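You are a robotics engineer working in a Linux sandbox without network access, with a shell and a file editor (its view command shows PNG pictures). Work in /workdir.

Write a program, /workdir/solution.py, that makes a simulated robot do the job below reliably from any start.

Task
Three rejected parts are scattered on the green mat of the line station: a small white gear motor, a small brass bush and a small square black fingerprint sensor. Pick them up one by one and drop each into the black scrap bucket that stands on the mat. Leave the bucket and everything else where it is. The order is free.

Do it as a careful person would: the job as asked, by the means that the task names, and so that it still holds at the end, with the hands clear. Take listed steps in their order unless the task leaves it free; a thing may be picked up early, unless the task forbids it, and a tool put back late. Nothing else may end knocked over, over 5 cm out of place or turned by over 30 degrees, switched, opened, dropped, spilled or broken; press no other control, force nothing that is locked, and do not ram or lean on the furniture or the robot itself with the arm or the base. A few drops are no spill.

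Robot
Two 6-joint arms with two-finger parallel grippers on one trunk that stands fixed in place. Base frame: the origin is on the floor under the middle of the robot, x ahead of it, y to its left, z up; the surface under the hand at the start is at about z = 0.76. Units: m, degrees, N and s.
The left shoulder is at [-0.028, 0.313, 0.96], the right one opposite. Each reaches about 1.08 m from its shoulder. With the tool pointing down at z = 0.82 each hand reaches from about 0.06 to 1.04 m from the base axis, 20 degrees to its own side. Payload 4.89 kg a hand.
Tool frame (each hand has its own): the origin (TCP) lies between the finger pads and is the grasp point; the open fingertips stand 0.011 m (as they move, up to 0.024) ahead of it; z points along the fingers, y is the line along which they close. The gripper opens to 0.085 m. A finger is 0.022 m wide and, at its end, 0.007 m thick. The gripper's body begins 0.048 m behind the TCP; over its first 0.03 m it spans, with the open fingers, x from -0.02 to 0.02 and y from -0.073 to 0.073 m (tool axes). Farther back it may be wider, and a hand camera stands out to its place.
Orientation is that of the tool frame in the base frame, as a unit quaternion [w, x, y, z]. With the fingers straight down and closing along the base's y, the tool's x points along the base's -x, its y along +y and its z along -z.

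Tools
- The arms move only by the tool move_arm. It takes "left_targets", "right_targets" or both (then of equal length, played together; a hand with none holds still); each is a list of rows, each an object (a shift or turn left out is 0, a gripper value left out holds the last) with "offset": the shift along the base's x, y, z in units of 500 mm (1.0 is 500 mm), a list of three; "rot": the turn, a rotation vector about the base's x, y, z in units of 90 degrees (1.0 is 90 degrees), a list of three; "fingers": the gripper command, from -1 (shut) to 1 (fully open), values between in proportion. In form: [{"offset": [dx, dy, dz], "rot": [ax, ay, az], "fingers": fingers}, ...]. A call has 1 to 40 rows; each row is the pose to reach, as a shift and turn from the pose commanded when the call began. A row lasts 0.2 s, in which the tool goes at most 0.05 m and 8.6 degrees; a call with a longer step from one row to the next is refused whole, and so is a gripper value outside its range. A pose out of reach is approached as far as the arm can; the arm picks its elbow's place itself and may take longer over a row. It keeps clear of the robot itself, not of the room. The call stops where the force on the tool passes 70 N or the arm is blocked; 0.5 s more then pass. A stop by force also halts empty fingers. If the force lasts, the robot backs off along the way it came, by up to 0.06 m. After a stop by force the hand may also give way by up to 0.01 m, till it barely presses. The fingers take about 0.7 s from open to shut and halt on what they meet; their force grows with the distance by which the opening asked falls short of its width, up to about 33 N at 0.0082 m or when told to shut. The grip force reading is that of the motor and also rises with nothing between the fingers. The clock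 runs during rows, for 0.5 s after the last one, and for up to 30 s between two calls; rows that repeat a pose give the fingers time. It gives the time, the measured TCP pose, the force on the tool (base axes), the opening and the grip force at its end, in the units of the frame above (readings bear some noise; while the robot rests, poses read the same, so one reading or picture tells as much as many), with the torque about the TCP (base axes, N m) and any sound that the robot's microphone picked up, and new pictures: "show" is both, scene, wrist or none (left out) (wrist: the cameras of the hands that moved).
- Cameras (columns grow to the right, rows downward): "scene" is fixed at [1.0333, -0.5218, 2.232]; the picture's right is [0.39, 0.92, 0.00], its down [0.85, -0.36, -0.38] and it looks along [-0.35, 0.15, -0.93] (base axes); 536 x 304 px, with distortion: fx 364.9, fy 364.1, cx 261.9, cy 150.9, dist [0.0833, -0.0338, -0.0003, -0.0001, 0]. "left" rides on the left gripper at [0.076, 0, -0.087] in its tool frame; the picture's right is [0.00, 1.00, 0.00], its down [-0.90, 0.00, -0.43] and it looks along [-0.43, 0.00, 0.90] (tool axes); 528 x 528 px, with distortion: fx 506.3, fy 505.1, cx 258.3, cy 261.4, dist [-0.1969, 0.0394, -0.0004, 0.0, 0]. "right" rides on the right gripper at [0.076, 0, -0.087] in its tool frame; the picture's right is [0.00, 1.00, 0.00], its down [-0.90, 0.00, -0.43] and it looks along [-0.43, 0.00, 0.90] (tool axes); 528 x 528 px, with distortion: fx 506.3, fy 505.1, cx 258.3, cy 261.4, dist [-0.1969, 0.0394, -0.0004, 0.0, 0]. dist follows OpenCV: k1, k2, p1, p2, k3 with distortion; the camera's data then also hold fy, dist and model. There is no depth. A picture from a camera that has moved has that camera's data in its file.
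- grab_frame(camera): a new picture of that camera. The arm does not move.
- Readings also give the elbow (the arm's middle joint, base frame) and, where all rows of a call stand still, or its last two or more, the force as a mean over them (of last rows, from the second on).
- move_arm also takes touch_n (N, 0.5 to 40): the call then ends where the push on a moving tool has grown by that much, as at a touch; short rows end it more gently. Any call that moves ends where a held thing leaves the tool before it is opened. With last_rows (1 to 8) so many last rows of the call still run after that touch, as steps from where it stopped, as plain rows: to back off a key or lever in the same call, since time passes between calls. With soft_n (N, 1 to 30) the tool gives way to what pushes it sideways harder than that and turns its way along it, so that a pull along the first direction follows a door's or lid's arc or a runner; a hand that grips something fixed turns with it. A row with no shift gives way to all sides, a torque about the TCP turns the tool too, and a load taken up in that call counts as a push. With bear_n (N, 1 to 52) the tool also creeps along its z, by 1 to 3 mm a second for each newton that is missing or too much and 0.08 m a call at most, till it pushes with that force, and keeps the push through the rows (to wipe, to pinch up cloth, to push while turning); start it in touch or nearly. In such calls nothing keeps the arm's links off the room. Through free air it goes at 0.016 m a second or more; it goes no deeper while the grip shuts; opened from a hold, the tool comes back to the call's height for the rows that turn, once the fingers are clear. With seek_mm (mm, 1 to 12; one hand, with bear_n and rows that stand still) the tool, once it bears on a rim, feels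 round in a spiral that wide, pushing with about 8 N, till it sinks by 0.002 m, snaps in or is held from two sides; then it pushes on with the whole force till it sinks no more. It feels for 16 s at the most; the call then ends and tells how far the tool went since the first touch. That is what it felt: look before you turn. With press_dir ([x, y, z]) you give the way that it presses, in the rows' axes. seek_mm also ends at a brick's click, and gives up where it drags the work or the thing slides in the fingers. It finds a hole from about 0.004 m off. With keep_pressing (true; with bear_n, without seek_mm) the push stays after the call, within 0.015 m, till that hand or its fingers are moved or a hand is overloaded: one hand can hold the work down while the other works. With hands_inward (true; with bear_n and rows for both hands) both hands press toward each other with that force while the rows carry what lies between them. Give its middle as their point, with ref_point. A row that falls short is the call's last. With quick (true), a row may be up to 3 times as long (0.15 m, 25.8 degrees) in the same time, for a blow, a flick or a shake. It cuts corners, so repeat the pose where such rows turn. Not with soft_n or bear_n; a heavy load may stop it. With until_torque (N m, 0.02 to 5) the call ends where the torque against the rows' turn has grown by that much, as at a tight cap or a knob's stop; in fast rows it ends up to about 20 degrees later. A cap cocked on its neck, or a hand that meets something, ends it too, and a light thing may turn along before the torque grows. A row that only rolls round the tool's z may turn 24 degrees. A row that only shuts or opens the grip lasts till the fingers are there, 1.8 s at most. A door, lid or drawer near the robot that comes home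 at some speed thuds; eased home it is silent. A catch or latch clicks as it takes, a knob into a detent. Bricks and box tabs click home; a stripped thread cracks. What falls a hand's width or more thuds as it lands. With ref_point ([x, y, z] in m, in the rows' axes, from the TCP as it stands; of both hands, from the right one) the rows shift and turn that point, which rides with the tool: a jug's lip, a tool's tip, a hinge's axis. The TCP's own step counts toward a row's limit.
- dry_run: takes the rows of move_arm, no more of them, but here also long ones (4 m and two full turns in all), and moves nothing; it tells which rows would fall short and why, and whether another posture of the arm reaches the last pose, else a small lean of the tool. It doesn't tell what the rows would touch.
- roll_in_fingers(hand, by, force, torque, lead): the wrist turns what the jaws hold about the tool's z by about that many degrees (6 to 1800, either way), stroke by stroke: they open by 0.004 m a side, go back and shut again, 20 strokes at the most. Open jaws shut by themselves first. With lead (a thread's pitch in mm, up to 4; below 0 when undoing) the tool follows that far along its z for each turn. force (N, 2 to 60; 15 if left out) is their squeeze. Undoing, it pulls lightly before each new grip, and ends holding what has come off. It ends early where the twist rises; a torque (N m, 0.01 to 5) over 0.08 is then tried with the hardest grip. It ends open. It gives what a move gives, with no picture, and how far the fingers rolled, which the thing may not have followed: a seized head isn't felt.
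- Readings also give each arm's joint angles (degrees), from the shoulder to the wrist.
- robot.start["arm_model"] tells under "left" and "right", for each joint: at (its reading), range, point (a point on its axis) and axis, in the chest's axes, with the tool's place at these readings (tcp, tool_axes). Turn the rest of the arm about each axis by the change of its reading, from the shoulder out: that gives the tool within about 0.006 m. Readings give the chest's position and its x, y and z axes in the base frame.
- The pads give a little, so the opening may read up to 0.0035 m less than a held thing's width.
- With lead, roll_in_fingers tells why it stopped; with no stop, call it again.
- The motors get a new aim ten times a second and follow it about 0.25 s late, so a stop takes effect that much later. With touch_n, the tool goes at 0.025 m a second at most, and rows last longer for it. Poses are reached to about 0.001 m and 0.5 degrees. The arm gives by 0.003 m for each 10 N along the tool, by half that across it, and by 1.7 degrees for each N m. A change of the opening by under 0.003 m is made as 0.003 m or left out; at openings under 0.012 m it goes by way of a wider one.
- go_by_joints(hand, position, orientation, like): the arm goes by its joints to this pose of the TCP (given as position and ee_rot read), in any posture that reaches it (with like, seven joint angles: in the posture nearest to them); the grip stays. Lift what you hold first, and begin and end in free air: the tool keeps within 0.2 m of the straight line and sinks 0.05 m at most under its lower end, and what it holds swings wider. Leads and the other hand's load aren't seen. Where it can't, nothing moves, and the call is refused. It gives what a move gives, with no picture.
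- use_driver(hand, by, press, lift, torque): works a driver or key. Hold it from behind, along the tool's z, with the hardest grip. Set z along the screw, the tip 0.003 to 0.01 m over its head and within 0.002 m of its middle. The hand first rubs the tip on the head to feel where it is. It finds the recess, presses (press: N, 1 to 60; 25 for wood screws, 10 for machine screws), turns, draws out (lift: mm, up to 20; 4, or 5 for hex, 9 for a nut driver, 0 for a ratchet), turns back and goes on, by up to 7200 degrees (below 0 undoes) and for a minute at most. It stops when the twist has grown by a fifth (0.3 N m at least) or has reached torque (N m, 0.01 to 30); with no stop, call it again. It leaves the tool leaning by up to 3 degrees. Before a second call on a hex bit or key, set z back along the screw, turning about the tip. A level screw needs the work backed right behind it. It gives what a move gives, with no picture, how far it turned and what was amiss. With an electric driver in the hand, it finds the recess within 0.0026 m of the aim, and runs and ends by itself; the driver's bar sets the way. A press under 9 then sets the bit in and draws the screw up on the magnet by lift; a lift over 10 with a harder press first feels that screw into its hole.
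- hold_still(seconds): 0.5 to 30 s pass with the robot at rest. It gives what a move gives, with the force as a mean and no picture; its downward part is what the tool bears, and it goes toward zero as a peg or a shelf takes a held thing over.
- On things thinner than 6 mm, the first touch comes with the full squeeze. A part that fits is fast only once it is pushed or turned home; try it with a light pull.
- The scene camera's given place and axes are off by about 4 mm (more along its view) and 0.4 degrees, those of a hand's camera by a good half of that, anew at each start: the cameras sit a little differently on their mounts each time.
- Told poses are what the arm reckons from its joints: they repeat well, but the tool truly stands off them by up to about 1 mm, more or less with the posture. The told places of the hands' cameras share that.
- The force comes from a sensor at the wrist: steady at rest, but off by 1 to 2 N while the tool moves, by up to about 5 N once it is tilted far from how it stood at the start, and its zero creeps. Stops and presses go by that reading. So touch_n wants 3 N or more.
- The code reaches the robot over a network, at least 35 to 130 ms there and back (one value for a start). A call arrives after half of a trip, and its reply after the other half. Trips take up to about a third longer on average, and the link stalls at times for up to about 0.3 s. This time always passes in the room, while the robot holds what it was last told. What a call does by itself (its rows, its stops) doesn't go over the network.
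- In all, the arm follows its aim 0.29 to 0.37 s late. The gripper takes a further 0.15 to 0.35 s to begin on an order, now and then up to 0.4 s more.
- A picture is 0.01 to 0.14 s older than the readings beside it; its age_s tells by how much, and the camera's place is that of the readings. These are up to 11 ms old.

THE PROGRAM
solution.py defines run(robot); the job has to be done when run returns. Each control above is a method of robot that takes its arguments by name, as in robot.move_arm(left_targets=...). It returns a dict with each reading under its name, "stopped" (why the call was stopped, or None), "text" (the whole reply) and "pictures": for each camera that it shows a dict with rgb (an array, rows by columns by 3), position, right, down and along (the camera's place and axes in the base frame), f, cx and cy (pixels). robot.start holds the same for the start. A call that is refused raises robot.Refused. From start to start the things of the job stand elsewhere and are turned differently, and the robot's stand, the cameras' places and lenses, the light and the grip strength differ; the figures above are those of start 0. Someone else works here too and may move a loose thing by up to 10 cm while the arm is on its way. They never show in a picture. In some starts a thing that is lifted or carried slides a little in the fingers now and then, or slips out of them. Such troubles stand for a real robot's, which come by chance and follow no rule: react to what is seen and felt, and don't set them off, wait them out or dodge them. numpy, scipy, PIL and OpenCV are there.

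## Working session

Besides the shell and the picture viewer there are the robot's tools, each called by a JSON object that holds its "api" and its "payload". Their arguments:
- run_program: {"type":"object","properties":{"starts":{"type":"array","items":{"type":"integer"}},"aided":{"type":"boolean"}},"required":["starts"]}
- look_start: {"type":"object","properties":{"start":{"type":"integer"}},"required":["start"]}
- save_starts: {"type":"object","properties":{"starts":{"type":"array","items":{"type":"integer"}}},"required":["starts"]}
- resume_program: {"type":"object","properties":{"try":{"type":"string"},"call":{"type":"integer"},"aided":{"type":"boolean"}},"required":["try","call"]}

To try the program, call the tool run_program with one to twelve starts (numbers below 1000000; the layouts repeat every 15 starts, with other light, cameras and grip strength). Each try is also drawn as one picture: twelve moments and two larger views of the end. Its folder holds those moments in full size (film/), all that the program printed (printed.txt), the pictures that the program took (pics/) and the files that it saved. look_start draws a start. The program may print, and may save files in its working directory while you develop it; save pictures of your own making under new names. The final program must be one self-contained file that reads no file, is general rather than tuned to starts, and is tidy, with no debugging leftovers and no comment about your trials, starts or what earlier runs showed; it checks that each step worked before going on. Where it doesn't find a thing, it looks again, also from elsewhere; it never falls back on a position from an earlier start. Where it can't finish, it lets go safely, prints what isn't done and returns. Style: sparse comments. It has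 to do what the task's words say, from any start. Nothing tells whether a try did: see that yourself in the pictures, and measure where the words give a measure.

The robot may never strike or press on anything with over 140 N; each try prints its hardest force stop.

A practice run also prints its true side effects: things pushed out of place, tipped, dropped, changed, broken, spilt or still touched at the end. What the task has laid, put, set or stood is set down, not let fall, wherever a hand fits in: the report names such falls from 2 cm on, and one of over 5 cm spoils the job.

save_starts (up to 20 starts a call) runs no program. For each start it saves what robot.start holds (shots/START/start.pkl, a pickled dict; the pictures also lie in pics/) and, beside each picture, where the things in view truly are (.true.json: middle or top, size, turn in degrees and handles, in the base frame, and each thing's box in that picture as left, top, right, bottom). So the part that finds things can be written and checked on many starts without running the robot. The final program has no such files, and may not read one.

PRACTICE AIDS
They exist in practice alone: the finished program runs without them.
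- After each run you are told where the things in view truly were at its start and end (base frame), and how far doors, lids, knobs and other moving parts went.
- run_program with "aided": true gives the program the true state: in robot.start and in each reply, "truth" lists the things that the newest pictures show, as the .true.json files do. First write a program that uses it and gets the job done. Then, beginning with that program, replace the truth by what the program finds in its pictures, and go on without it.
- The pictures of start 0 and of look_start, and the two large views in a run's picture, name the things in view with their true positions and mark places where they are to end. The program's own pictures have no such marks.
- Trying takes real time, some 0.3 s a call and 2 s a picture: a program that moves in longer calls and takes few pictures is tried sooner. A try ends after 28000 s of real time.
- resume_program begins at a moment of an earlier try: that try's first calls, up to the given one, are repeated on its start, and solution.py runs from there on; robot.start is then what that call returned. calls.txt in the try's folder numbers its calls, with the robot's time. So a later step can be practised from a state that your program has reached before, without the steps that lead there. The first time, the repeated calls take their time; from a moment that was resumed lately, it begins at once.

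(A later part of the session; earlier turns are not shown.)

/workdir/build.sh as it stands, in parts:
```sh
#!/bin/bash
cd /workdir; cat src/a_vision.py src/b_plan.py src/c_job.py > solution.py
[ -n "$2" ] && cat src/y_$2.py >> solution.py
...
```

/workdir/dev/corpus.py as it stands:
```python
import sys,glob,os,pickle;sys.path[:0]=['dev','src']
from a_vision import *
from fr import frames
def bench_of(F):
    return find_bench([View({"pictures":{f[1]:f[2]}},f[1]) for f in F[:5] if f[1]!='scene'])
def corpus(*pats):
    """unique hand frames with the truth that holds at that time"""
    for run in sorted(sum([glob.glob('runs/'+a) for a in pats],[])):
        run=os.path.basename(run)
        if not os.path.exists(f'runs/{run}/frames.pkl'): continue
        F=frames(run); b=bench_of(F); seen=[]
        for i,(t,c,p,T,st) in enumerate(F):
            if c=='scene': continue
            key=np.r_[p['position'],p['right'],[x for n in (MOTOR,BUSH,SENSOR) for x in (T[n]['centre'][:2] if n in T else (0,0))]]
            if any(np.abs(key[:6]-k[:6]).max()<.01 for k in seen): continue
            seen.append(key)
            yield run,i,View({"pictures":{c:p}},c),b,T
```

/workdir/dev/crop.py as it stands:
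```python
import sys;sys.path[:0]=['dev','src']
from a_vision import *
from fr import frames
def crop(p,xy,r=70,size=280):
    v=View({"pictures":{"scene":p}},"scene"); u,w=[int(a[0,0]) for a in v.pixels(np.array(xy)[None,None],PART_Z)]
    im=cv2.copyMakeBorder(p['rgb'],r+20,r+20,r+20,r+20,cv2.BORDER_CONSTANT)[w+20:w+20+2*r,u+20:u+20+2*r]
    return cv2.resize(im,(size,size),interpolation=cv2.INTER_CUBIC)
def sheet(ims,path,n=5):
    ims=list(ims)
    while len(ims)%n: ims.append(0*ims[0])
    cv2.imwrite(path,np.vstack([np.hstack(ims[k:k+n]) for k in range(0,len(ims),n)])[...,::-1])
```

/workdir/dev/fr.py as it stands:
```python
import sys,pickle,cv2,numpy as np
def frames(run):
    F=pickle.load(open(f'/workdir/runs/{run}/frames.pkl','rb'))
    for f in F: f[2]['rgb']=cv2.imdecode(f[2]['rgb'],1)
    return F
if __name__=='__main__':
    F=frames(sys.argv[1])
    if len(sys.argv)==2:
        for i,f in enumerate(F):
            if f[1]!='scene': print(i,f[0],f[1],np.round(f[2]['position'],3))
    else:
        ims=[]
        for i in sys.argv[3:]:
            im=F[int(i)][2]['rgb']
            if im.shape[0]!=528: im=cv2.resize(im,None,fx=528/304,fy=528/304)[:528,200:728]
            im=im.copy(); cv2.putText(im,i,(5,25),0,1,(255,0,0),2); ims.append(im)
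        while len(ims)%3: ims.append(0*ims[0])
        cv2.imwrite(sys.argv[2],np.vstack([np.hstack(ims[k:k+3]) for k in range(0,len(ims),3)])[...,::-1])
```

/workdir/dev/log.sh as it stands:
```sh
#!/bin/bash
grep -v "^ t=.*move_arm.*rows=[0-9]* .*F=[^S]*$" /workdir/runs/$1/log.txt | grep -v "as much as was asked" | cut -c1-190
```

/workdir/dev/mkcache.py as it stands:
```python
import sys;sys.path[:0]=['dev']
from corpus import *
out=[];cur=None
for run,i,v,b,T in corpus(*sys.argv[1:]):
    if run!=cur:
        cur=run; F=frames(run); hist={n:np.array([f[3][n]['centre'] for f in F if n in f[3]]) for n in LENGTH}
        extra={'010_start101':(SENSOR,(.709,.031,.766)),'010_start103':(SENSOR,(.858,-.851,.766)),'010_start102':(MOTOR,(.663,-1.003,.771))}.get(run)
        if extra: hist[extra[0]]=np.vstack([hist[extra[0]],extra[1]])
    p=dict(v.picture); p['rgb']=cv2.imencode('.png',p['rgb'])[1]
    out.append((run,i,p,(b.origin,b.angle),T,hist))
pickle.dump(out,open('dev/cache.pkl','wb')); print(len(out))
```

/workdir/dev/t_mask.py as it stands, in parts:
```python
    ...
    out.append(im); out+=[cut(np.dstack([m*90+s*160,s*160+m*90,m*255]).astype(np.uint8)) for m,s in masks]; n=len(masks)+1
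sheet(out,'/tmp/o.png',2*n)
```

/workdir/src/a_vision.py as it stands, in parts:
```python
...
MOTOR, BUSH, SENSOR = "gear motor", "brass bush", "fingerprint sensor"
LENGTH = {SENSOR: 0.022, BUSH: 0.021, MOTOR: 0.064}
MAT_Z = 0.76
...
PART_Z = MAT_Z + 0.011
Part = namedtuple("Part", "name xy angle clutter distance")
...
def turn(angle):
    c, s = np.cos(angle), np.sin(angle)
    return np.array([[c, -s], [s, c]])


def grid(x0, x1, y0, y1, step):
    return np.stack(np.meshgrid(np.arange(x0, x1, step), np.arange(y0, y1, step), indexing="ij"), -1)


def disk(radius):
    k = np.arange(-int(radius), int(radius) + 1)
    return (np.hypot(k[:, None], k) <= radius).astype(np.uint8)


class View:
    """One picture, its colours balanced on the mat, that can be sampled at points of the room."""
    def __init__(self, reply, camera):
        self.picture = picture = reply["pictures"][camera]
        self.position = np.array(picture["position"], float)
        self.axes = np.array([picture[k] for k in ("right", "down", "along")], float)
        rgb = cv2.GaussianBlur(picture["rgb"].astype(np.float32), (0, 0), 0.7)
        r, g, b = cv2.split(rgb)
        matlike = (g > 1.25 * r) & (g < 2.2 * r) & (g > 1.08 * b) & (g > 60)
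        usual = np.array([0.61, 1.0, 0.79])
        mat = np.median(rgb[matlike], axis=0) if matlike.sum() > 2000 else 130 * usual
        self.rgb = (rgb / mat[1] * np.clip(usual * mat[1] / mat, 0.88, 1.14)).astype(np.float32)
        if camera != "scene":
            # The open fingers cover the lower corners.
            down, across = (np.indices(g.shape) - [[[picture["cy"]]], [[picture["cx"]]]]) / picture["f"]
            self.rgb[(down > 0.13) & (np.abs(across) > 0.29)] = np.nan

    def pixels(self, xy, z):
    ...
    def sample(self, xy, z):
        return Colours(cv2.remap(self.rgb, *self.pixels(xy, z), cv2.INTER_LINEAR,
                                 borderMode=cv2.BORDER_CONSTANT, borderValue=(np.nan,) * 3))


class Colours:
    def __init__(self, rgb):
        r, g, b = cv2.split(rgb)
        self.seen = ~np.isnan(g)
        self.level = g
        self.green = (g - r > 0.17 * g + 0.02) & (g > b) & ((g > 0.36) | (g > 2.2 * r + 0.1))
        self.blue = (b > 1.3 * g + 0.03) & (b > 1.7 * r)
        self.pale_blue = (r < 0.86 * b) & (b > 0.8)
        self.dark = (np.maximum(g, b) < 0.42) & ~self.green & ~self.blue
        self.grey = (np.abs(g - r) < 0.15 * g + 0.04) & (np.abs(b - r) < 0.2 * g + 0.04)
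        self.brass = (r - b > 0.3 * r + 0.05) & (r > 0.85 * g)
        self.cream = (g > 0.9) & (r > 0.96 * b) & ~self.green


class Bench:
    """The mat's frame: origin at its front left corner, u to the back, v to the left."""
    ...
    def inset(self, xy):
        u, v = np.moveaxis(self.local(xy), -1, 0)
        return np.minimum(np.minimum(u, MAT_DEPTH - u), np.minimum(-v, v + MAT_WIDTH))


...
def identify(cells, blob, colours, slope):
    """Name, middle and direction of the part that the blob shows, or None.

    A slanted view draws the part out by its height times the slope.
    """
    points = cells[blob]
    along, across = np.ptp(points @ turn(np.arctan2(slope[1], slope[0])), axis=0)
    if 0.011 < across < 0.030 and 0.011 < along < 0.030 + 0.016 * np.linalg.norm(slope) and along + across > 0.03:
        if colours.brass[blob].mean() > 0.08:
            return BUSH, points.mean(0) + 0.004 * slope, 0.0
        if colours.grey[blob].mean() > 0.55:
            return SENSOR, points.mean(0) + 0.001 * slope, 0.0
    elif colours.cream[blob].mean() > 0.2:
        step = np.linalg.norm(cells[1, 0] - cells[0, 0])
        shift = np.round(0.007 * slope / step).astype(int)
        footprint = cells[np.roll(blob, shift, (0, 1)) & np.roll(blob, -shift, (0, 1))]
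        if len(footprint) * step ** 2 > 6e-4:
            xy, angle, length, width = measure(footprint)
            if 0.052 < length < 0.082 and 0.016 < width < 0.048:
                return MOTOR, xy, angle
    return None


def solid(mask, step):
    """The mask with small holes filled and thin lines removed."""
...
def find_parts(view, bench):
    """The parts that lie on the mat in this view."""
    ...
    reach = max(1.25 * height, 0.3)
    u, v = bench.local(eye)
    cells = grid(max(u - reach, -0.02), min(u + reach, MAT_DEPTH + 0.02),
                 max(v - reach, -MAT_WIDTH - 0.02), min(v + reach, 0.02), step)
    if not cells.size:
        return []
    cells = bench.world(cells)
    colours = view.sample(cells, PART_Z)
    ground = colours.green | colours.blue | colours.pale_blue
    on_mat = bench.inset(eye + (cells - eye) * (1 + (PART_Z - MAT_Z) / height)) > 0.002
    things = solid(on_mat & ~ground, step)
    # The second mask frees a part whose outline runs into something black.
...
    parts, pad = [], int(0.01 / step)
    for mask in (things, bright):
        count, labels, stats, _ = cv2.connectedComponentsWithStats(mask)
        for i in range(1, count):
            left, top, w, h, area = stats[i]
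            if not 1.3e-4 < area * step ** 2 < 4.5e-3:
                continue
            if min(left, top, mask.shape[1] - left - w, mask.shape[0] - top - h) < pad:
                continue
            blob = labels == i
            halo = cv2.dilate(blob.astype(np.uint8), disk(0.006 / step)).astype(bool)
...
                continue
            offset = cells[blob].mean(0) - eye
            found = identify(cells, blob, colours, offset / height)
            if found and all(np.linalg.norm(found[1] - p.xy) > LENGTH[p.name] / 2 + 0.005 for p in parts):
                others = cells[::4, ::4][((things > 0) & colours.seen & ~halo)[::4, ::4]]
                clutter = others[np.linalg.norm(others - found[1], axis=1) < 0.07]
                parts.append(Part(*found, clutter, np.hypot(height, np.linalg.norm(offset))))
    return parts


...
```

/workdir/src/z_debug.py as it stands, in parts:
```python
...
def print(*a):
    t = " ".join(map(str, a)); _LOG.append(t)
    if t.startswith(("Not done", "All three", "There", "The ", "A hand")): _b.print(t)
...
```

{"api": "run_program", "payload": {"starts": [108,111,116,117], "aided": true}}

```text
start 108: the program ran to its end; ended at 263 s after 178 calls; force stops 0; side effects: none; picture: runs/015_start108/film.png
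truly, at the start (base frame, m): gear motor middle [0.524, -0.278, 0.771], turned -157.0 degrees; scrap bin middle [0.622, -0.462, 0.895], turned -94.0 degrees; brass bush middle [0.35, -0.33, 0.768], turned -19.0 degrees; fingerprint sensor middle [0.424, -0.741, 0.766], turned 119.0 degrees
truly, at the end (base frame, m): gear motor middle [0.524, -0.278, 0.771], turned -157.0 degrees; scrap bin middle [0.622, -0.462, 0.895], turned -94.0 degrees; brass bush middle [0.647, -0.515, 0.775], turned -77.0 degrees; fingerprint sensor middle [0.618, -0.459, 0.77], turned 149.0 degrees
All three parts are in the scrap bucket.
fetch failed: 1 other stops: 0

start 111: the program ran to its end; ended at 253 s after 168 calls; force stops 0; side effects: none; picture: runs/015_start111/film.png
truly, at the start (base frame, m): gear motor middle [0.389, -0.1, 0.771], turned 177.0 degrees; scrap bin middle [0.613, -0.403, 0.895], turned 96.0 degrees; brass bush middle [0.384, -0.191, 0.768], turned -15.0 degrees; fingerprint sensor middle [0.353, -0.888, 0.766], turned -126.0 degrees
truly, at the end (base frame, m): gear motor middle [0.389, -0.1, 0.771], turned 177.0 degrees; scrap bin middle [0.613, -0.403, 0.895], turned 96.0 degrees; brass bush middle [0.561, -0.356, 0.775], turned 48.0 degrees; fingerprint sensor middle [0.552, -0.412, 0.77], turned 152.0 degrees
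All three parts are in the scrap bucket.
fetch failed: 1 other stops: 1

start 116: the program ran to its end; ended at 221 s after 145 calls; force stops 0; side effects: none; picture: runs/015_start116/film.png
truly, at the start (base frame, m): gear motor middle [0.546, -0.019, 0.771], turned 157.0 degrees; scrap bin middle [0.725, -0.338, 0.895], turned -82.0 degrees; brass bush middle [0.441, -0.114, 0.768], turned -48.0 degrees; fingerprint sensor middle [0.639, -0.721, 0.766], turned 38.0 degrees
truly, at the end (base frame, m): gear motor middle [0.546, -0.019, 0.771], turned 157.0 degrees; scrap bin middle [0.725, -0.338, 0.895], turned -82.0 degrees; brass bush middle [0.736, -0.385, 0.772], turned 85.0 degrees; fingerprint sensor middle [0.742, -0.279, 0.77], turned 105.0 degrees
The brass bush no longer lies where it was seen.
All three parts are in the scrap bucket.
fetch failed: 0 other stops: 0

start 117: the program ran to its end; ended at 218 s after 134 calls; force stops 0; side effects: none; picture: runs/015_start117/film.png
truly, at the start (base frame, m): gear motor middle [0.649, -0.16, 0.771], turned -4.0 degrees; scrap bin middle [0.654, -0.483, 0.895], turned -136.0 degrees; brass bush middle [0.414, -0.331, 0.768], turned -98.0 degrees; fingerprint sensor middle [0.441, -0.745, 0.766], turned 130.0 degrees
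truly, at the end (base frame, m): gear motor middle [0.649, -0.16, 0.771], turned -4.0 degrees; scrap bin middle [0.654, -0.483, 0.895], turned -136.0 degrees; brass bush middle [0.684, -0.548, 0.775], turned -170.0 degrees; fingerprint sensor middle [0.626, -0.441, 0.776], turned -56.0 degrees
All three parts are in the scrap bucket.
fetch failed: 0 other stops: 0
```

```bash
cd /workdir && for r in 108 111 116 117; do echo == $r; bash dev/log.sh 015_start$r | grep -v "^look\|^   TEXT" | cut -c1-150 | sed -n '8,200p' | grep -v "^plan" ; done
```

```text
== 108
   TRUTH t=35.3 fingerprint sensor [0.423, -0.743, 0.766] -> [0.489, -0.756, 0.837] tilt 2
take() -> True
   TRUTH t=41.4 fingerprint sensor [0.489, -0.756, 0.837] -> [0.434, -0.745, 0.799] tilt 85
   TRUTH t=44.5 fingerprint sensor [0.434, -0.745, 0.799] -> [0.433, -0.745, 0.772] tilt 84
note() -> 
note() -> brass bush [ 0.351 -0.331] err [ 1. -1.] a0 c0
   TRUTH t=81.8 brass bush [0.35, -0.33, 0.768] -> [0.375, -0.392, 0.839] tilt 0
take() -> True
   TRUTH t=87.9 brass bush [0.375, -0.392, 0.839] -> [0.354, -0.338, 0.8] tilt 84
   TRUTH t=91.0 brass bush [0.354, -0.338, 0.8] -> [0.354, -0.338, 0.772] tilt 84
   TRUTH t=92.4 brass bush [0.354, -0.338, 0.772] -> [0.356, -0.336, 0.771] tilt 90
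note() -> fingerprint sensor [ 0.429 -0.746] err [-3. -0.] a0 c0
note() -> fingerprint sensor [ 0.431 -0.747] err [-1. -1.] a0 c0
note() -> fingerprint sensor [ 0.435 -0.748] err [ 3. -2.] a0 c0
note() -> brass bush [ 0.358 -0.333] err [2. 3.] a0 c0
note() -> brass bush [ 0.358 -0.339] err [ 2. -3.] a0 c0; gear motor [ 0.524 -0.277] err [0. 1.] a113 c0
note() -> brass bush [ 0.36  -0.337] err [ 4. -1.] a0 c0; gear motor [ 0.526 -0.278] err [ 2. -0.] a110 c0
note() -> fingerprint sensor [ 0.436 -0.743] err [4. 3.] a0 c0
search(fingerprint sensor) -> True
note() -> fingerprint sensor [ 0.674 -0.973] err [ 242. -227.] a0 c0
note() -> 
note() -> 
fetch(fingerprint sensor) -> False
note() -> 
note() -> 
note() -> 
note() -> gear motor [ 0.526 -0.279] err [ 2. -1.] a113 c0
note() -> brass bush [ 0.359 -0.336] err [ 3. -0.] a0 c0
note() -> brass bush [ 0.359 -0.333] err [3. 3.] a0 c0
note() -> fingerprint sensor [ 0.437 -0.745] err [5. 1.] a0 c0
search(fingerprint sensor) -> True
note() -> 
note() -> fingerprint sensor [ 0.433 -0.749] err [ 1. -3.] a0 c0
   TRUTH t=202.7 fingerprint sensor [0.432, -0.746, 0.771] -> [0.431, -0.746, 0.867] tilt 90
take() -> True
   TRUTH t=205.8 fingerprint sensor [0.431, -0.746, 0.867] -> [0.48, -0.757, 1.109] tilt 90
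   TRUTH t=209.5 fingerprint sensor [0.48, -0.757, 1.109] -> [0.618, -0.456, 1.108] tilt 91
   TRUTH t=216.6 fingerprint sensor [0.618, -0.457, 1.108] -> [0.617, -0.457, 0.964] tilt 90
carry() -> True
   TRUTH t=218.5 fingerprint sensor [0.617, -0.457, 0.964] -> [0.618, -0.457, 0.77] tilt 0
new_scrap() -> True 105
fetch(fingerprint sensor) -> True
note() -> gear motor [ 0.527 -0.277] err [3. 1.] a113 c0
note() -> brass bush [ 0.36  -0.338] err [ 4. -2.] a0 c0
   TRUTH t=241.6 brass bush [0.356, -0.338, 0.771] -> [0.355, -0.338, 0.867] tilt 90
take() -> True
   TRUTH t=244.7 brass bush [0.355, -0.338, 0.867] -> [0.464, -0.358, 1.109] tilt 90
   TRUTH t=247.6 brass bush [0.464, -0.358, 1.109] -> [0.617, -0.459, 1.109] tilt 90
   TRUTH t=254.8 brass bush [0.617, -0.459, 1.109] -> [0.617, -0.459, 0.965] tilt 90
carry() -> True
   TRUTH t=256.7 brass bush [0.617, -0.459, 0.965] -> [0.647, -0.515, 0.775] tilt 90
new_scrap() -> True 203
fetch(brass bush) -> True
All three parts are in the scrap bucket.
== 111
note() -> fingerprint sensor [ 0.355 -0.889] err [ 2. -1.] a0 c0
   TRUTH t=37.7 fingerprint sensor [0.355, -0.889, 0.766] -> [0.387, -0.831, 0.837] tilt 1
take() -> True
   TRUTH t=43.7 fingerprint sensor [0.387, -0.831, 0.837] -> [0.36, -0.88, 0.798] tilt 84
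   TRUTH t=46.6 fingerprint sensor [0.36, -0.88, 0.798] -> [0.359, -0.88, 0.772] tilt 84
   TRUTH t=48.1 fingerprint sensor [0.359, -0.88, 0.772] -> [0.356, -0.879, 0.772] tilt 90
note() -> 
note() -> brass bush [ 0.385 -0.189] err [1. 2.] a0 c91
   TRUTH t=79.1 brass bush [0.384, -0.191, 0.768] -> [0.391, -0.125, 0.838] tilt 0
take() -> True
   TRUTH t=85.2 brass bush [0.391, -0.125, 0.838] -> [0.384, -0.182, 0.798] tilt 84
   TRUTH t=88.3 brass bush [0.384, -0.182, 0.798] -> [0.385, -0.182, 0.772] tilt 84
   TRUTH t=89.8 brass bush [0.385, -0.182, 0.772] -> [0.379, -0.182, 0.771] tilt 90
note() -> fingerprint sensor [ 0.353 -0.88 ] err [-3. -1.] a0 c0
note() -> fingerprint sensor [ 0.355 -0.879] err [-1. -0.] a0 c0
note() -> fingerprint sensor [ 0.353 -0.883] err [-3. -4.] a0 c0
note() -> brass bush [ 0.379 -0.181] err [-0.  1.] a0 c41; gear motor [ 0.389 -0.098] err [-0.  2.] a86 c0
note() -> brass bush [ 0.377 -0.184] err [-2. -2.] a0 c31; gear motor [ 0.388 -0.099] err [-1.  1.] a88 c0
note() -> brass bush [ 0.383 -0.18 ] err [4. 2.] a0 c53
note() -> fingerprint sensor [ 0.355 -0.877] err [-1.  2.] a0 c0
search(fingerprint sensor) -> True
note() -> fingerprint sensor [ 0.356 -0.882] err [ 0. -3.] a0 c0
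note() -> 
note() -> fingerprint sensor [ 0.357 -0.883] err [ 1. -4.] a0 c0
   TRUTH t=161.7 fingerprint sensor [0.357, -0.879, 0.771] -> [0.356, -0.88, 0.867] tilt 90
take() -> True
   TRUTH t=164.8 fingerprint sensor [0.356, -0.88, 0.867] -> [0.462, -0.846, 1.109] tilt 90
   TRUTH t=169.2 fingerprint sensor [0.462, -0.846, 1.109] -> [0.611, -0.4, 1.109] tilt 90
   TRUTH t=176.2 fingerprint sensor [0.611, -0.401, 1.109] -> [0.611, -0.401, 0.964] tilt 90
carry() -> True
   TRUTH t=178.0 fingerprint sensor [0.611, -0.401, 0.964] -> [0.552, -0.412, 0.77] tilt 0
new_scrap() -> True 89
fetch(fingerprint sensor) -> True
note() -> brass bush [ 0.383 -0.182] err [4. 0.] a0 c33; gear motor [ 0.393 -0.098] err [4. 2.] a86 c0
search(brass bush) -> True
note() -> 
note() -> brass bush [ 0.381 -0.179] err [2. 3.] a0 c142
   TRUTH t=203.0 brass bush [0.379, -0.182, 0.771] -> [0.376, -0.18, 0.771] tilt 90
 t=204.7 move_arm right rows=8 [0.3806, -0.1791, 0.8776] open=0.0 F=[-0.4, -0.9, -0.6]  STOP stopped in row 7 (right hand): the held thing left the to
take() -> False
fetch(brass bush) -> False
note() -> brass bush [ 0.384 -0.198] err [  8. -18.] a0 c5; gear motor [ 0.393 -0.098] err [4. 2.] a86 c0
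search(brass bush) -> True
note() -> brass bush [ 0.382 -0.196] err [  6. -16.] a0 c0
note() -> brass bush [ 0.385 -0.199] err [  9. -19.] a0 c29
   TRUTH t=228.6 brass bush [0.376, -0.18, 0.771] -> [0.381, -0.196, 0.768] tilt 180
   TRUTH t=230.8 brass bush [0.381, -0.196, 0.768] -> [0.38, -0.197, 0.863] tilt 179
take() -> True
   TRUTH t=233.9 brass bush [0.38, -0.197, 0.863] -> [0.488, -0.169, 1.106] tilt 180
   TRUTH t=236.9 brass bush [0.488, -0.169, 1.106] -> [0.61, -0.403, 1.105] tilt 180
   TRUTH t=243.8 brass bush [0.61, -0.402, 1.105] -> [0.609, -0.401, 0.96] tilt 180
carry() -> True
   TRUTH t=245.5 brass bush [0.609, -0.401, 0.96] -> [0.561, -0.356, 0.775] tilt 90
new_scrap() -> True 226
fetch(brass bush) -> True
All three parts are in the scrap bucket.
== 116
   TRUTH t=32.0 fingerprint sensor [0.639, -0.723, 0.766] -> [0.573, -0.728, 0.836] tilt 0
take() -> True
   TRUTH t=38.1 fingerprint sensor [0.573, -0.728, 0.836] -> [0.629, -0.724, 0.799] tilt 84
   TRUTH t=41.1 fingerprint sensor [0.629, -0.724, 0.799] -> [0.629, -0.723, 0.772] tilt 84
note() -> brass bush [ 0.444 -0.116] err [ 3. -2.] a0 c0; gear motor [ 0.548 -0.02 ] err [ 2. -1.] a67 c0
note() -> brass bush [ 0.443 -0.115] err [ 2. -1.] a0 c0; gear motor [ 0.55  -0.017] err [4. 2.] a62 c0
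The brass bush no longer lies where it was seen.
take() -> False
note() -> fingerprint sensor [ 0.63  -0.717] err [-0.  6.] a0 c12
note() -> fingerprint sensor [ 0.637 -0.721] err [7. 2.] a0 c49
note() -> fingerprint sensor [ 0.628 -0.726] err [-2. -3.] a0 c27
note() -> fingerprint sensor [ 0.635 -0.72 ] err [5. 3.] a0 c29
search(fingerprint sensor) -> True
note() -> fingerprint sensor [ 0.63  -0.726] err [ 0. -3.] a0 c36
note() -> fingerprint sensor [ 0.632 -0.726] err [ 2. -3.] a0 c189
   TRUTH t=120.7 fingerprint sensor [0.629, -0.723, 0.771] -> [0.63, -0.724, 0.866] tilt 91
take() -> True
   TRUTH t=123.8 fingerprint sensor [0.63, -0.724, 0.866] -> [0.63, -0.724, 1.109] tilt 90
   TRUTH t=127.9 fingerprint sensor [0.63, -0.724, 1.109] -> [0.726, -0.338, 1.109] tilt 90
   TRUTH t=134.8 fingerprint sensor [0.726, -0.338, 1.109] -> [0.726, -0.339, 0.964] tilt 90
carry() -> True
   TRUTH t=136.5 fingerprint sensor [0.726, -0.339, 0.964] -> [0.742, -0.279, 0.77] tilt 0
new_scrap() -> False 16
fetch(fingerprint sensor) -> True
note() -> 
note() -> 
note() -> 
note() -> 
note() -> 
note() -> 
note() -> brass bush [ 0.443 -0.115] err [ 2. -1.] a0 c0; gear motor [ 0.549 -0.019] err [3. 0.] a67 c0
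search(brass bush) -> True
note() -> brass bush [ 0.444 -0.117] err [ 3. -3.] a0 c0; gear motor [ 0.548 -0.02 ] err [ 2. -1.] a67 c0
note() -> brass bush [ 0.443 -0.115] err [ 2. -1.] a0 c0; gear motor [ 0.55  -0.017] err [4. 2.] a62 c0
   TRUTH t=197.8 brass bush [0.442, -0.116, 0.768] -> [0.442, -0.115, 0.863] tilt 1
take() -> True
   TRUTH t=200.8 brass bush [0.442, -0.115, 0.863] -> [0.544, -0.157, 1.106] tilt 1
   TRUTH t=203.9 brass bush [0.544, -0.157, 1.106] -> [0.729, -0.341, 1.106] tilt 0
   TRUTH t=210.9 brass bush [0.729, -0.341, 1.106] -> [0.728, -0.341, 0.961] tilt 0
carry() -> True
   TRUTH t=212.8 brass bush [0.728, -0.341, 0.961] -> [0.736, -0.385, 0.772] tilt 180
new_scrap() -> True 68
fetch(brass bush) -> True
All three parts are in the scrap bucket.
== 117
   TRUTH t=33.3 fingerprint sensor [0.441, -0.746, 0.766] -> [0.506, -0.761, 0.836] tilt 0
take() -> True
   TRUTH t=39.4 fingerprint sensor [0.506, -0.761, 0.836] -> [0.449, -0.748, 0.803] tilt 84
   TRUTH t=42.6 fingerprint sensor [0.449, -0.748, 0.803] -> [0.448, -0.748, 0.775] tilt 84
   TRUTH t=44.2 fingerprint sensor [0.448, -0.748, 0.775] -> [0.447, -0.748, 0.772] tilt 90
note() -> gear motor [ 0.648 -0.164] err [-1. -4.] a266 c0
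note() -> brass bush [ 0.412 -0.333] err [-2. -2.] a0 c0
   TRUTH t=74.4 brass bush [0.413, -0.331, 0.768] -> [0.407, -0.265, 0.838] tilt 1
take() -> True
   TRUTH t=80.5 brass bush [0.407, -0.265, 0.838] -> [0.412, -0.324, 0.801] tilt 85
   TRUTH t=83.8 brass bush [0.412, -0.324, 0.801] -> [0.412, -0.325, 0.773] tilt 85
   TRUTH t=85.3 brass bush [0.412, -0.325, 0.773] -> [0.41, -0.326, 0.771] tilt 90
note() -> fingerprint sensor [ 0.446 -0.743] err [-1.  5.] a0 c0
note() -> fingerprint sensor [ 0.451 -0.749] err [ 4. -1.] a0 c0
note() -> fingerprint sensor [ 0.451 -0.748] err [4. 0.] a0 c0
note() -> brass bush [ 0.407 -0.324] err [-3.  2.] a0 c0
note() -> brass bush [ 0.414 -0.327] err [ 4. -1.] a0 c0; gear motor [ 0.651 -0.165] err [ 2. -5.] a268 c55
note() -> fingerprint sensor [ 0.452 -0.748] err [5. 0.] a0 c0
search(fingerprint sensor) -> True
note() -> fingerprint sensor [ 0.444 -0.749] err [-3. -1.] a0 c0
note() -> fingerprint sensor [ 0.445 -0.749] err [-2. -1.] a0 c0
   TRUTH t=153.4 fingerprint sensor [0.446, -0.749, 0.771] -> [0.445, -0.748, 0.868] tilt 90
take() -> True
   TRUTH t=156.5 fingerprint sensor [0.445, -0.748, 0.868] -> [0.495, -0.758, 1.11] tilt 90
   TRUTH t=160.1 fingerprint sensor [0.495, -0.758, 1.11] -> [0.655, -0.485, 1.11] tilt 90
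   TRUTH t=167.2 fingerprint sensor [0.655, -0.485, 1.11] -> [0.655, -0.485, 0.965] tilt 90
carry() -> True
   TRUTH t=168.9 fingerprint sensor [0.655, -0.485, 0.965] -> [0.654, -0.486, 0.776] tilt 90
new_scrap() -> True 120
fetch(fingerprint sensor) -> True
note() -> brass bush [ 0.41 -0.33] err [ 0. -4.] a0 c0
search(brass bush) -> True
note() -> gear motor [ 0.649 -0.164] err [ 0. -4.] a266 c0
note() -> brass bush [ 0.411 -0.327] err [ 1. -1.] a0 c0
   TRUTH t=195.7 brass bush [0.41, -0.328, 0.771] -> [0.41, -0.327, 0.867] tilt 90
take() -> True
   TRUTH t=198.9 brass bush [0.41, -0.327, 0.867] -> [0.497, -0.259, 1.109] tilt 90
   TRUTH t=202.2 brass bush [0.497, -0.259, 1.109] -> [0.655, -0.485, 1.11] tilt 90
   TRUTH t=209.3 brass bush [0.655, -0.485, 1.11] -> [0.655, -0.485, 0.965] tilt 90
carry() -> True
   TRUTH t=211.1 brass bush [0.655, -0.485, 0.965] -> [0.684, -0.548, 0.775] tilt 90
   TRUTH t=211.1 fingerprint sensor [0.654, -0.486, 0.776] -> [0.626, -0.441, 0.776] tilt 90
new_scrap() -> True 102
fetch(brass bush) -> True
All three parts are in the scrap bucket.
```

```bash
cd /workdir && python3 dev/mkcache.py '008_*' '009_*' '010_*' '015_*'; cat > dev/t_det.py <<'E'
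import sys;sys.path[:0]=['dev']
from corpus import *
import a_vision as A
from crop import crop,sheet
from multiprocessing import Pool
np.set_printoptions(suppress=True,linewidth=200)
cv2.setNumThreads(1)
C=[c for c in pickle.load(open('dev/cache.pkl','rb')) if len(sys.argv)<2 or any(c[0].startswith(a) for a in sys.argv[1:])]
feat={}
_id=A.identify
def spy(cells,blob,*a):
    r=_id(cells,blob,*a)
    if r: feat[(r[0],*np.round(r[1],4))]=(cells,blob,*a)
    return r
A.identify=spy
def one(k):
    run,i,p,bb,T,hist=C[k]; p=dict(p); p['rgb']=cv2.imdecode(p['rgb'],1); v=View({"pictures":{'right':p}},'right'); b=Bench(*bb)
    rows=[];false=[];missed=[]
    feat.clear(); P=find_parts(v,b)
    for p in P:
        err=np.linalg.norm(hist[p.name][:,:2]-p.xy,axis=1).min(); ok=err<.015
        cells,blob=feat[(p.name,*np.round(p.xy,4))][:2]; col=v.sample(cells,PART_Z)
        rgb=cv2.remap(v.rgb,*v.pixels(cells,PART_Z),cv2.INTER_LINEAR); step=np.linalg.norm(cells[1,0]-cells[0,0])
        ring=cv2.dilate(blob.astype(np.uint8),disk(.006/step)).astype(bool)&~blob
        gr=(rgb[...,1]-rgb[...,0])/(rgb[...,1]+.1)
        pts=cells[blob]; rad=cv2.minEnclosingCircle((pts*1000).astype(np.float32))[1]/1000
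        f=(np.median(gr[blob]),np.median(gr[ring]),len(pts)*step**2/np.pi/rad**2,len(pts)*step**2*1e6,np.percentile(col.level[blob],95),col.green[ring].mean(),col.grey[blob].mean(),col.brass[blob].mean(),col.cream[blob].sum()*step**2*1e6,p.distance,err*1e3)
        rows.append((p.name,ok,f,run,i))
        if not ok:
            im=crop(v.picture,p.xy,60); cv2.putText(im,f'{run[-3:]} {i} {p.name[:6]}',(3,15),0,.6,(255,0,0),2); false.append(im)
    for n in LENGTH:
        if n in T and not any(p.name==n for p in P):
            c=np.array(T[n]['centre']); d=np.linalg.norm(c-v.position)
            if c[2]>.79 or c[2]<.75 or np.linalg.norm(c[:2]-T['scrap bin']['centre'][:2])<.1 or d>.65: continue
            if not v.sample(c[:2]+grid(-.035,.035,-.035,.035,.005),PART_Z).seen.all(): continue
            q=v.sample(c[:2]+grid(-.012,.012,-.012,.012,.001),PART_Z)
            if q.green.mean()>.99 or q.dark.mean()>.99: continue
            im=crop(v.picture,c[:2],int(np.clip(24/d,45,130))); cv2.putText(im,f'{run[-3:]} {i} {n[:6]}',(3,15),0,.6,(255,0,0),2); missed.append(im)
    return rows,false,missed
with Pool(2) as pool: res=pool.map(one,range(len(C)),8)
rows,false,missed=[sum([r[k] for r in res],[]) for k in range(3)]
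pickle.dump(rows,open('/tmp/det.pkl','wb'))
print('green ringgreen round area l95 ringG grey brass cream dist err')
for r in rows:
    if not r[1]: print('FALSE',r[3],r[4],r[0][:6],np.round(r[2],2))
for n in LENGTH:
    R=np.array([r[2] for r in rows if r[0]==n and r[1]]); print(n,len(R)); print(np.percentile(R,[0,2,50,98,100],axis=0).round(2))
print(len(false),'false',len(missed),'missed')
sm=lambda L:[cv2.resize(x,(200,200),interpolation=cv2.INTER_AREA) for x in L]
n=-len(false)%8
sheet(sm(false[:40])+[np.zeros((200,200,3),np.uint8)]*n+sm(missed[:40]),'/tmp/o.png',8)
E
python3 dev/t_det.py 015; grep -n "no longer" -B6 runs/015_start116/log.txt | grep look
```

```text
756
green ringgreen round area l95 ringG grey brass cream dist err
FALSE 015_start108 19 brass  [ -0.04   0.3    0.81 349.     1.19   0.65   0.06   0.81 147.25   0.17  26.08]
FALSE 015_start108 26 finger [  0.07   0.1    0.33 311.17   1.37   0.22   1.     0.     0.     0.62 331.4 ]
FALSE 015_start108 26 finger [  0.08   0.09   0.66 156.36   1.37   0.     1.     0.     0.     0.62 338.55]
FALSE 015_start108 68 finger [  0.08   0.09   0.41 172.     1.37   0.     1.     0.     0.     0.69 344.8 ]
FALSE 015_start116 19 brass  [  0.03   0.34   0.92 373.75   1.71   1.     0.41   0.36 222.5    0.17  34.82]
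FALSE 015_start116 19 brass  [  0.17   0.3    0.73 172.     0.55   0.88   0.01   0.4    5.     0.13  17.02]
FALSE 015_start116 19 finger [  0.21   0.33   0.24 496.25   0.3    0.83   0.56   0.     0.     0.23 361.37]
fingerprint sensor 40
[[ -0.03   0.28   0.68 186.11   1.04   0.96   0.7    0.     0.     0.15   1.07]
 [ -0.01   0.28   0.7  190.42   1.09   0.96   0.71   0.     0.     0.15   1.15]
 [  0.03   0.32   0.83 297.53   1.46   0.99   1.     0.   132.81   0.46   3.31]
 [  0.07   0.36   0.99 492.77   2.03   1.     1.     0.   272.57   0.72   7.12]
 [  0.07   0.36   0.99 516.75   2.07   1.     1.     0.   365.     0.77   9.88]]
brass bush 44
[[ -0.23   0.26   0.69 288.79   1.15   0.96   0.01   0.1   64.25   0.15   0.79]
 [ -0.21   0.28   0.7  304.69   1.2    0.97   0.02   0.3  114.78   0.15   0.8 ]
 [ -0.02   0.32   0.84 442.25   1.5    0.99   0.12   0.75 234.63   0.47   3.45]
 [  0.05   0.35   0.99 692.48   1.94   1.     0.57   0.9  380.3    0.68   7.82]
 [  0.06   0.36   1.   765.24   2.     1.     0.73   0.91 394.41   0.68   9.04]]
gear motor 25
[[  -0.01    0.26    0.44 1998.35    1.34    0.92    0.81    0.    400.91    0.3     0.43]
 [  -0.      0.27    0.45 2013.7     1.36    0.95    0.83    0.    427.22    0.37    0.78]
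 [   0.02    0.29    0.53 2297.      1.73    1.      0.92    0.05 1685.65    0.55    2.74]
 [   0.06    0.34    0.63 3040.82    1.96    1.      0.98    0.07 2242.28    0.72    5.44]
 [   0.06    0.34    0.64 3042.25    1.98    1.      0.99    0.07 2256.34    0.73    5.67]]
7 false 4 missed
36-look() -> #16 bucket [ 0.728 -0.34 ] err [ 3. -2.]
```

View /tmp/o.png

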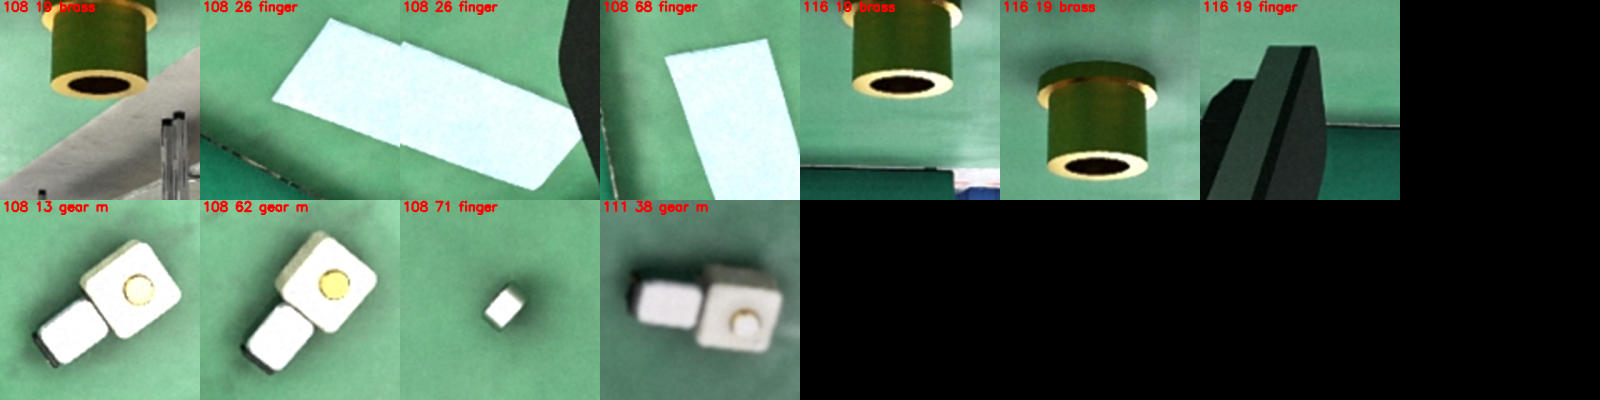

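```bash
cd /workdir && python3 - <<'E'
s=open('src/a_vision.py').read()
def rep(a,b):
    global s
    assert a in s, a
    s=s.replace(a,b)
rep("""        self.rgb = (rgb / mat[1] * np.clip(usual * mat[1] / mat, 0.88, 1.14)).astype(np.float32)
""","""        gains = np.clip(usual * mat[1] / mat, 0.88, 1.14) / mat[1]
        self.rgb = np.minimum(rgb * gains, 255 * gains.min()).astype(np.float32)
""")
rep("""        self.pale_blue = (r < 0.86 * b) & (b > 0.8)
""","")
rep("""        self.level = g
""","""        self.level = g
        self.tint = (g - r) / (g + 0.1)
""")
rep("""        self.grey = (np.abs(g - r) < 0.15 * g + 0.04) & (np.abs(b - r) < 0.2 * g + 0.04)
        self.brass = (r - b > 0.3 * r + 0.05) & (r > 0.85 * g)
""","""        self.grey = (np.abs(self.tint) < 0.13) & (np.abs(b - r) < 0.2 * g + 0.04)
        self.brass = (r - b > 0.3 * r + 0.05) & (r > 0.85 * g) & (r < 1.7 * g)
""")
rep("""    along, across = np.ptp(points @ turn(np.arctan2(slope[1], slope[0])), axis=0)
    if 0.011 < across < 0.030 and 0.011 < along < 0.030 + 0.016 * np.linalg.norm(slope) and along + across > 0.03:
        if colours.brass[blob].mean() > 0.08:
            return BUSH, points.mean(0) + 0.004 * slope, 0.0
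        if colours.grey[blob].mean() > 0.55:
            return SENSOR, points.mean(0) + 0.001 * slope, 0.0
    elif colours.cream[blob].mean() > 0.2:
        step = np.linalg.norm(cells[1, 0] - cells[0, 0])
""","""    step = np.linalg.norm(cells[1, 0] - cells[0, 0])
    along, across = np.ptp(points @ turn(np.arctan2(slope[1], slope[0])), axis=0)
    if 0.009 < across < 0.030 and 0.009 < along < 0.030 + 0.016 * np.linalg.norm(slope):
        roundness = len(points) / (np.pi * cv2.minEnclosingCircle((points / step).astype(np.float32))[1] ** 2)
        brass, grey = colours.brass[blob].mean(), colours.grey[blob].mean()
        if brass > 0.08 and brass > grey - 0.65 and roundness > 0.5:
            return BUSH, points.mean(0) + 0.004 * slope, 0.0
        if brass < 0.03 and grey > 0.55 and roundness > 0.62:
            return SENSOR, points.mean(0) + 0.001 * slope, 0.0
    elif colours.cream[blob].sum() * step ** 2 > 5e-4:
""")
rep("""    ground = colours.green | colours.blue | colours.pale_blue
    on_mat = bench.inset(eye + (cells - eye) * (1 + (PART_Z - MAT_Z) / height)) > 0.002
    things = solid(on_mat & ~ground, step)
    # The second mask frees a part whose outline runs into something black.
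    bright = solid(on_mat & ~ground & ((colours.level > 0.62) | colours.brass), step)
""","""    inset = bench.inset(eye + (cells - eye) * (1 + (PART_Z - MAT_Z) / height))
    untinted = (inset > 0.002) & (colours.tint < 0.11)
    things = solid((inset > 0.002) & ~colours.green & ~colours.blue, step)
    # The second mask frees a part whose outline runs into the bucket, the cloth, a shadow or a glare.
    bright = solid(untinted & ((colours.level > 0.5) | colours.brass), step)
    clutter = cells[::4, ::4][(solid(untinted & (inset > 0.012), step) > 0)[::4, ::4]]
""")
rep("1.3e-4 < area","1.1e-4 < area")
rep("""            if not colours.seen[halo].all() or ground[halo & ~blob].mean() < 0.3:
                continue
""","""            if not np.percentile(colours.tint[halo & ~blob], 75) > np.median(colours.tint[blob]) + 0.13:
                continue
""")
rep("""                others = cells[::4, ::4][((things > 0) & colours.seen & ~halo)[::4, ::4]]
                clutter = others[np.linalg.norm(others - found[1], axis=1) < 0.07]
                parts.append(Part(*found, clutter, np.hypot(height, np.linalg.norm(offset))))
""","""                others = cells[::4, ::4][(clutter & ~halo)[::4, ::4]]
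                others = others[np.linalg.norm(others - found[1], axis=1) < 0.07]
                parts.append(Part(*found, others, np.hypot(height, np.linalg.norm(offset))))
""")
rep("clutter = cells[::4, ::4][(solid(untinted & (inset > 0.012), step) > 0)[::4, ::4]]","clutter = solid(untinted & (inset > 0.012), step) > 0")
open('src/a_vision.py','w').write(s)
E
time python3 dev/t_det.py
```

```text
green ringgreen round area l95 ringG grey brass cream dist err
FALSE 008_start12 21 brass  [ -0.61  -0.58   0.53 241.39   0.74   0.     0.     0.34   0.     0.52 187.02]
FALSE 008_start2 30 finger [ -0.01   0.11   0.74 153.89   0.94   0.4    1.     0.    10.88   0.67 167.15]
FALSE 008_start3 1 finger [ -0.03  -0.     0.65 237.     0.58   0.3    1.     0.     0.     0.73 161.97]
FALSE 008_start4 4 finger [  0.01   0.04   0.67 139.     0.52   0.22   1.     0.     0.     0.69 241.99]
FALSE 008_start5 6 finger [ -0.01   0.19   0.71 928.18   0.68   0.54   1.     0.     0.     0.63 231.81]
FALSE 008_start6 1 finger [  0.01   0.08   0.64 488.     0.57   0.3    1.     0.     0.     0.78 277.65]
FALSE 008_start6 30 finger [ -0.02   0.14   0.68 161.88   0.89   0.43   1.     0.     7.78   0.67 312.39]
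FALSE 009_start13 1 finger [  0.03   0.06   0.62 176.     0.53   0.24   1.     0.     0.     0.68 144.96]
FALSE 009_start5 33 finger [ -0.05   0.05   0.74 528.13   0.59   0.35   1.     0.     0.     0.71 178.79]
FALSE 009_start8 13 finger [ -0.02   0.27   0.71 922.44   0.64   0.73   1.     0.     0.     0.46 137.67]
FALSE 009_start8 23 finger [ -0.01   0.14   0.81 123.07   1.     0.34   1.     0.    13.16   0.7   80.81]
FALSE 010_start101 4 finger [ -0.03   0.13   0.67 136.     0.59   0.41   1.     0.     0.     0.74 124.5 ]
FALSE 010_start101 12 finger [ -0.03   0.21   0.7  204.25   0.56   0.4    1.     0.     0.     0.19  61.06]
FALSE 010_start101 57 finger [ -0.03  -0.     0.65 129.91   0.54   0.22   1.     0.     0.     0.46  60.35]
FALSE 010_start101 133 brass  [ -0.25  -0.05   0.6  193.95   0.44   0.     0.     1.     0.     0.46 332.69]
FALSE 010_start103 14 finger [ -0.06   0.15   0.69 490.67   0.61   0.39   1.     0.     0.     0.74  60.76]
FALSE 010_start103 33 finger [ -0.04   0.19   0.73 898.39   0.69   0.54   1.     0.     0.     0.63  65.22]
FALSE 010_start103 91 finger [ -0.03   0.26   0.7  889.09   0.6    0.66   1.     0.     0.     0.49  62.32]
FALSE 010_start104 60 finger [ -0.02   0.01   0.68 141.19   0.54   0.23   1.     0.     0.     0.46 282.93]
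FALSE 010_start104 63 finger [ -0.03   0.27   0.73 917.42   0.59   0.7    1.     0.     0.     0.49 205.89]
FALSE 010_start104 69 finger [ -0.03  -0.01   0.84 111.87   0.53   0.21   1.     0.     0.     0.57 286.42]
FALSE 010_start104 257 finger [ -0.02   0.01   0.69 131.     0.52   0.22   1.     0.     0.     0.67 285.38]
FALSE 010_start105 112 finger [  0.01   0.03   0.76 134.46   0.53   0.22   1.     0.     0.     0.59 220.33]
FALSE 010_start106 78 finger [ -0.01   0.23   0.71 923.3    0.65   0.62   1.     0.     0.     0.49 165.67]
FALSE 010_start106 88 finger [ -0.02   0.24   0.7  929.55   0.64   0.63   1.     0.     0.     0.48 166.21]
FALSE 010_start107 27 finger [  0.03   0.16   0.75 136.     0.53   0.4    1.     0.     0.     0.5  214.41]
FALSE 010_start107 33 finger [  0.05   0.21   0.72 922.57   0.69   0.53   1.     0.     0.     0.57 246.75]
FALSE 010_start107 45 finger [  0.02   0.04   0.74 119.     0.52   0.24   1.     0.     0.     0.69 231.19]
FALSE 010_start107 52 finger [  0.02   0.05   0.79 113.57   0.52   0.25   1.     0.     0.     0.67 230.2 ]
FALSE 010_start107 60 finger [  0.03   0.05   0.81 129.74   0.52   0.23   1.     0.     0.     0.44 257.11]
FALSE 010_start107 85 finger [ -0.02   0.13   0.8  159.47   0.8    0.41   1.     0.     0.     0.67 172.78]
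FALSE 010_start107 109 brass  [ -0.13   0.14   0.52 504.25   1.88   0.25   0.02   0.87 208.     0.23  15.84]
FALSE 010_start107 149 finger [ -0.03   0.11   0.86 139.84   0.98   0.4    1.     0.    14.76   0.68 398.3 ]
FALSE 015_start108 19 brass  [ -0.04   0.3    0.81 349.     1.19   0.65   0.03   0.63 147.25   0.17  26.08]
FALSE 015_start111 54 finger [ -0.     0.12   0.66 171.53   0.94   0.42   1.     0.    11.64   0.67 304.45]
FALSE 015_start116 19 brass  [  0.01   0.34   0.92 373.75   1.6    1.     0.36   0.26 222.5    0.17  34.82]
FALSE 015_start116 19 brass  [  0.17   0.3    0.73 172.     0.55   0.88   0.01   0.4    5.     0.13  17.02]
FALSE 015_start116 23 finger [ -0.03  -0.02   0.8  200.02   0.58   0.25   1.     0.     0.     0.54 119.16]
FALSE 015_start116 23 finger [ -0.03   0.15   0.67 133.86   0.58   0.48   1.     0.     0.     0.56 135.87]
FALSE 015_start116 29 finger [ -0.03  -0.02   0.7  350.98   0.55   0.3    1.     0.     0.     0.5  122.54]
FALSE 015_start116 38 finger [ -0.01   0.27   0.73 150.75   0.59   0.42   1.     0.     0.     0.19  67.59]
FALSE 015_start116 54 finger [ -0.01   0.06   0.64 129.89   0.55   0.33   1.     0.     0.     0.55 131.98]
FALSE 015_start116 73 brass  [ -0.66  -0.62   0.65 178.44   0.7    0.     0.     0.1    0.     0.52 197.59]
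fingerprint sensor 229
[[ -0.06   0.26   0.67 146.79   0.73   0.47   0.64   0.     0.     0.15   0.19]
 [ -0.05   0.28   0.74 200.03   0.91   0.56   0.71   0.     0.     0.15   0.51]
 [  0.01   0.32   0.96 420.56   1.51   0.99   0.94   0.   127.     0.46   2.87]
 [  0.06   0.37   1.   506.64   2.07   1.     1.     0.   414.27   0.71   6.12]
 [  0.07   0.41   1.01 520.     2.16   1.     1.     0.   432.     0.84   9.88]]
brass bush 267
[[ -0.35  -0.08   0.56 142.25   0.56   0.     0.     0.12   0.     0.13   0.13]
 [ -0.3   -0.05   0.61 251.91   0.87   0.     0.     0.27  11.02   0.15   0.38]
 [ -0.05   0.32   0.85 500.     1.56   1.     0.06   0.78 258.25   0.49   2.95]
 [  0.02   0.35   0.99 766.11   2.1    1.     0.52   0.98 404.58   0.74   8.02]
 [  0.12   0.39   1.01 924.95   2.41   1.     0.7    1.   493.64   0.79  14.72]]
gear motor 233
[[  -0.08    0.17    0.34 1605.38    1.27    0.      0.6     0.   1044.      0.14    0.24]
 [  -0.06    0.23    0.4  1807.66    1.33    0.3     0.76    0.   1110.66    0.15    0.68]
 [   0.01    0.3     0.5  2214.62    1.83    0.99    0.87    0.06 1681.09    0.5     3.16]
 [   0.06    0.36    0.67 3444.35    2.21    1.      0.97    0.1  2263.96    0.75    7.38]
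 [   0.09    0.38    0.71 3779.27    2.31    1.      1.      0.1  2430.36    0.84   12.25]]
43 false 8 missed
real	1m28.807s
user	2m44.088s
sys	0m8.482s
```

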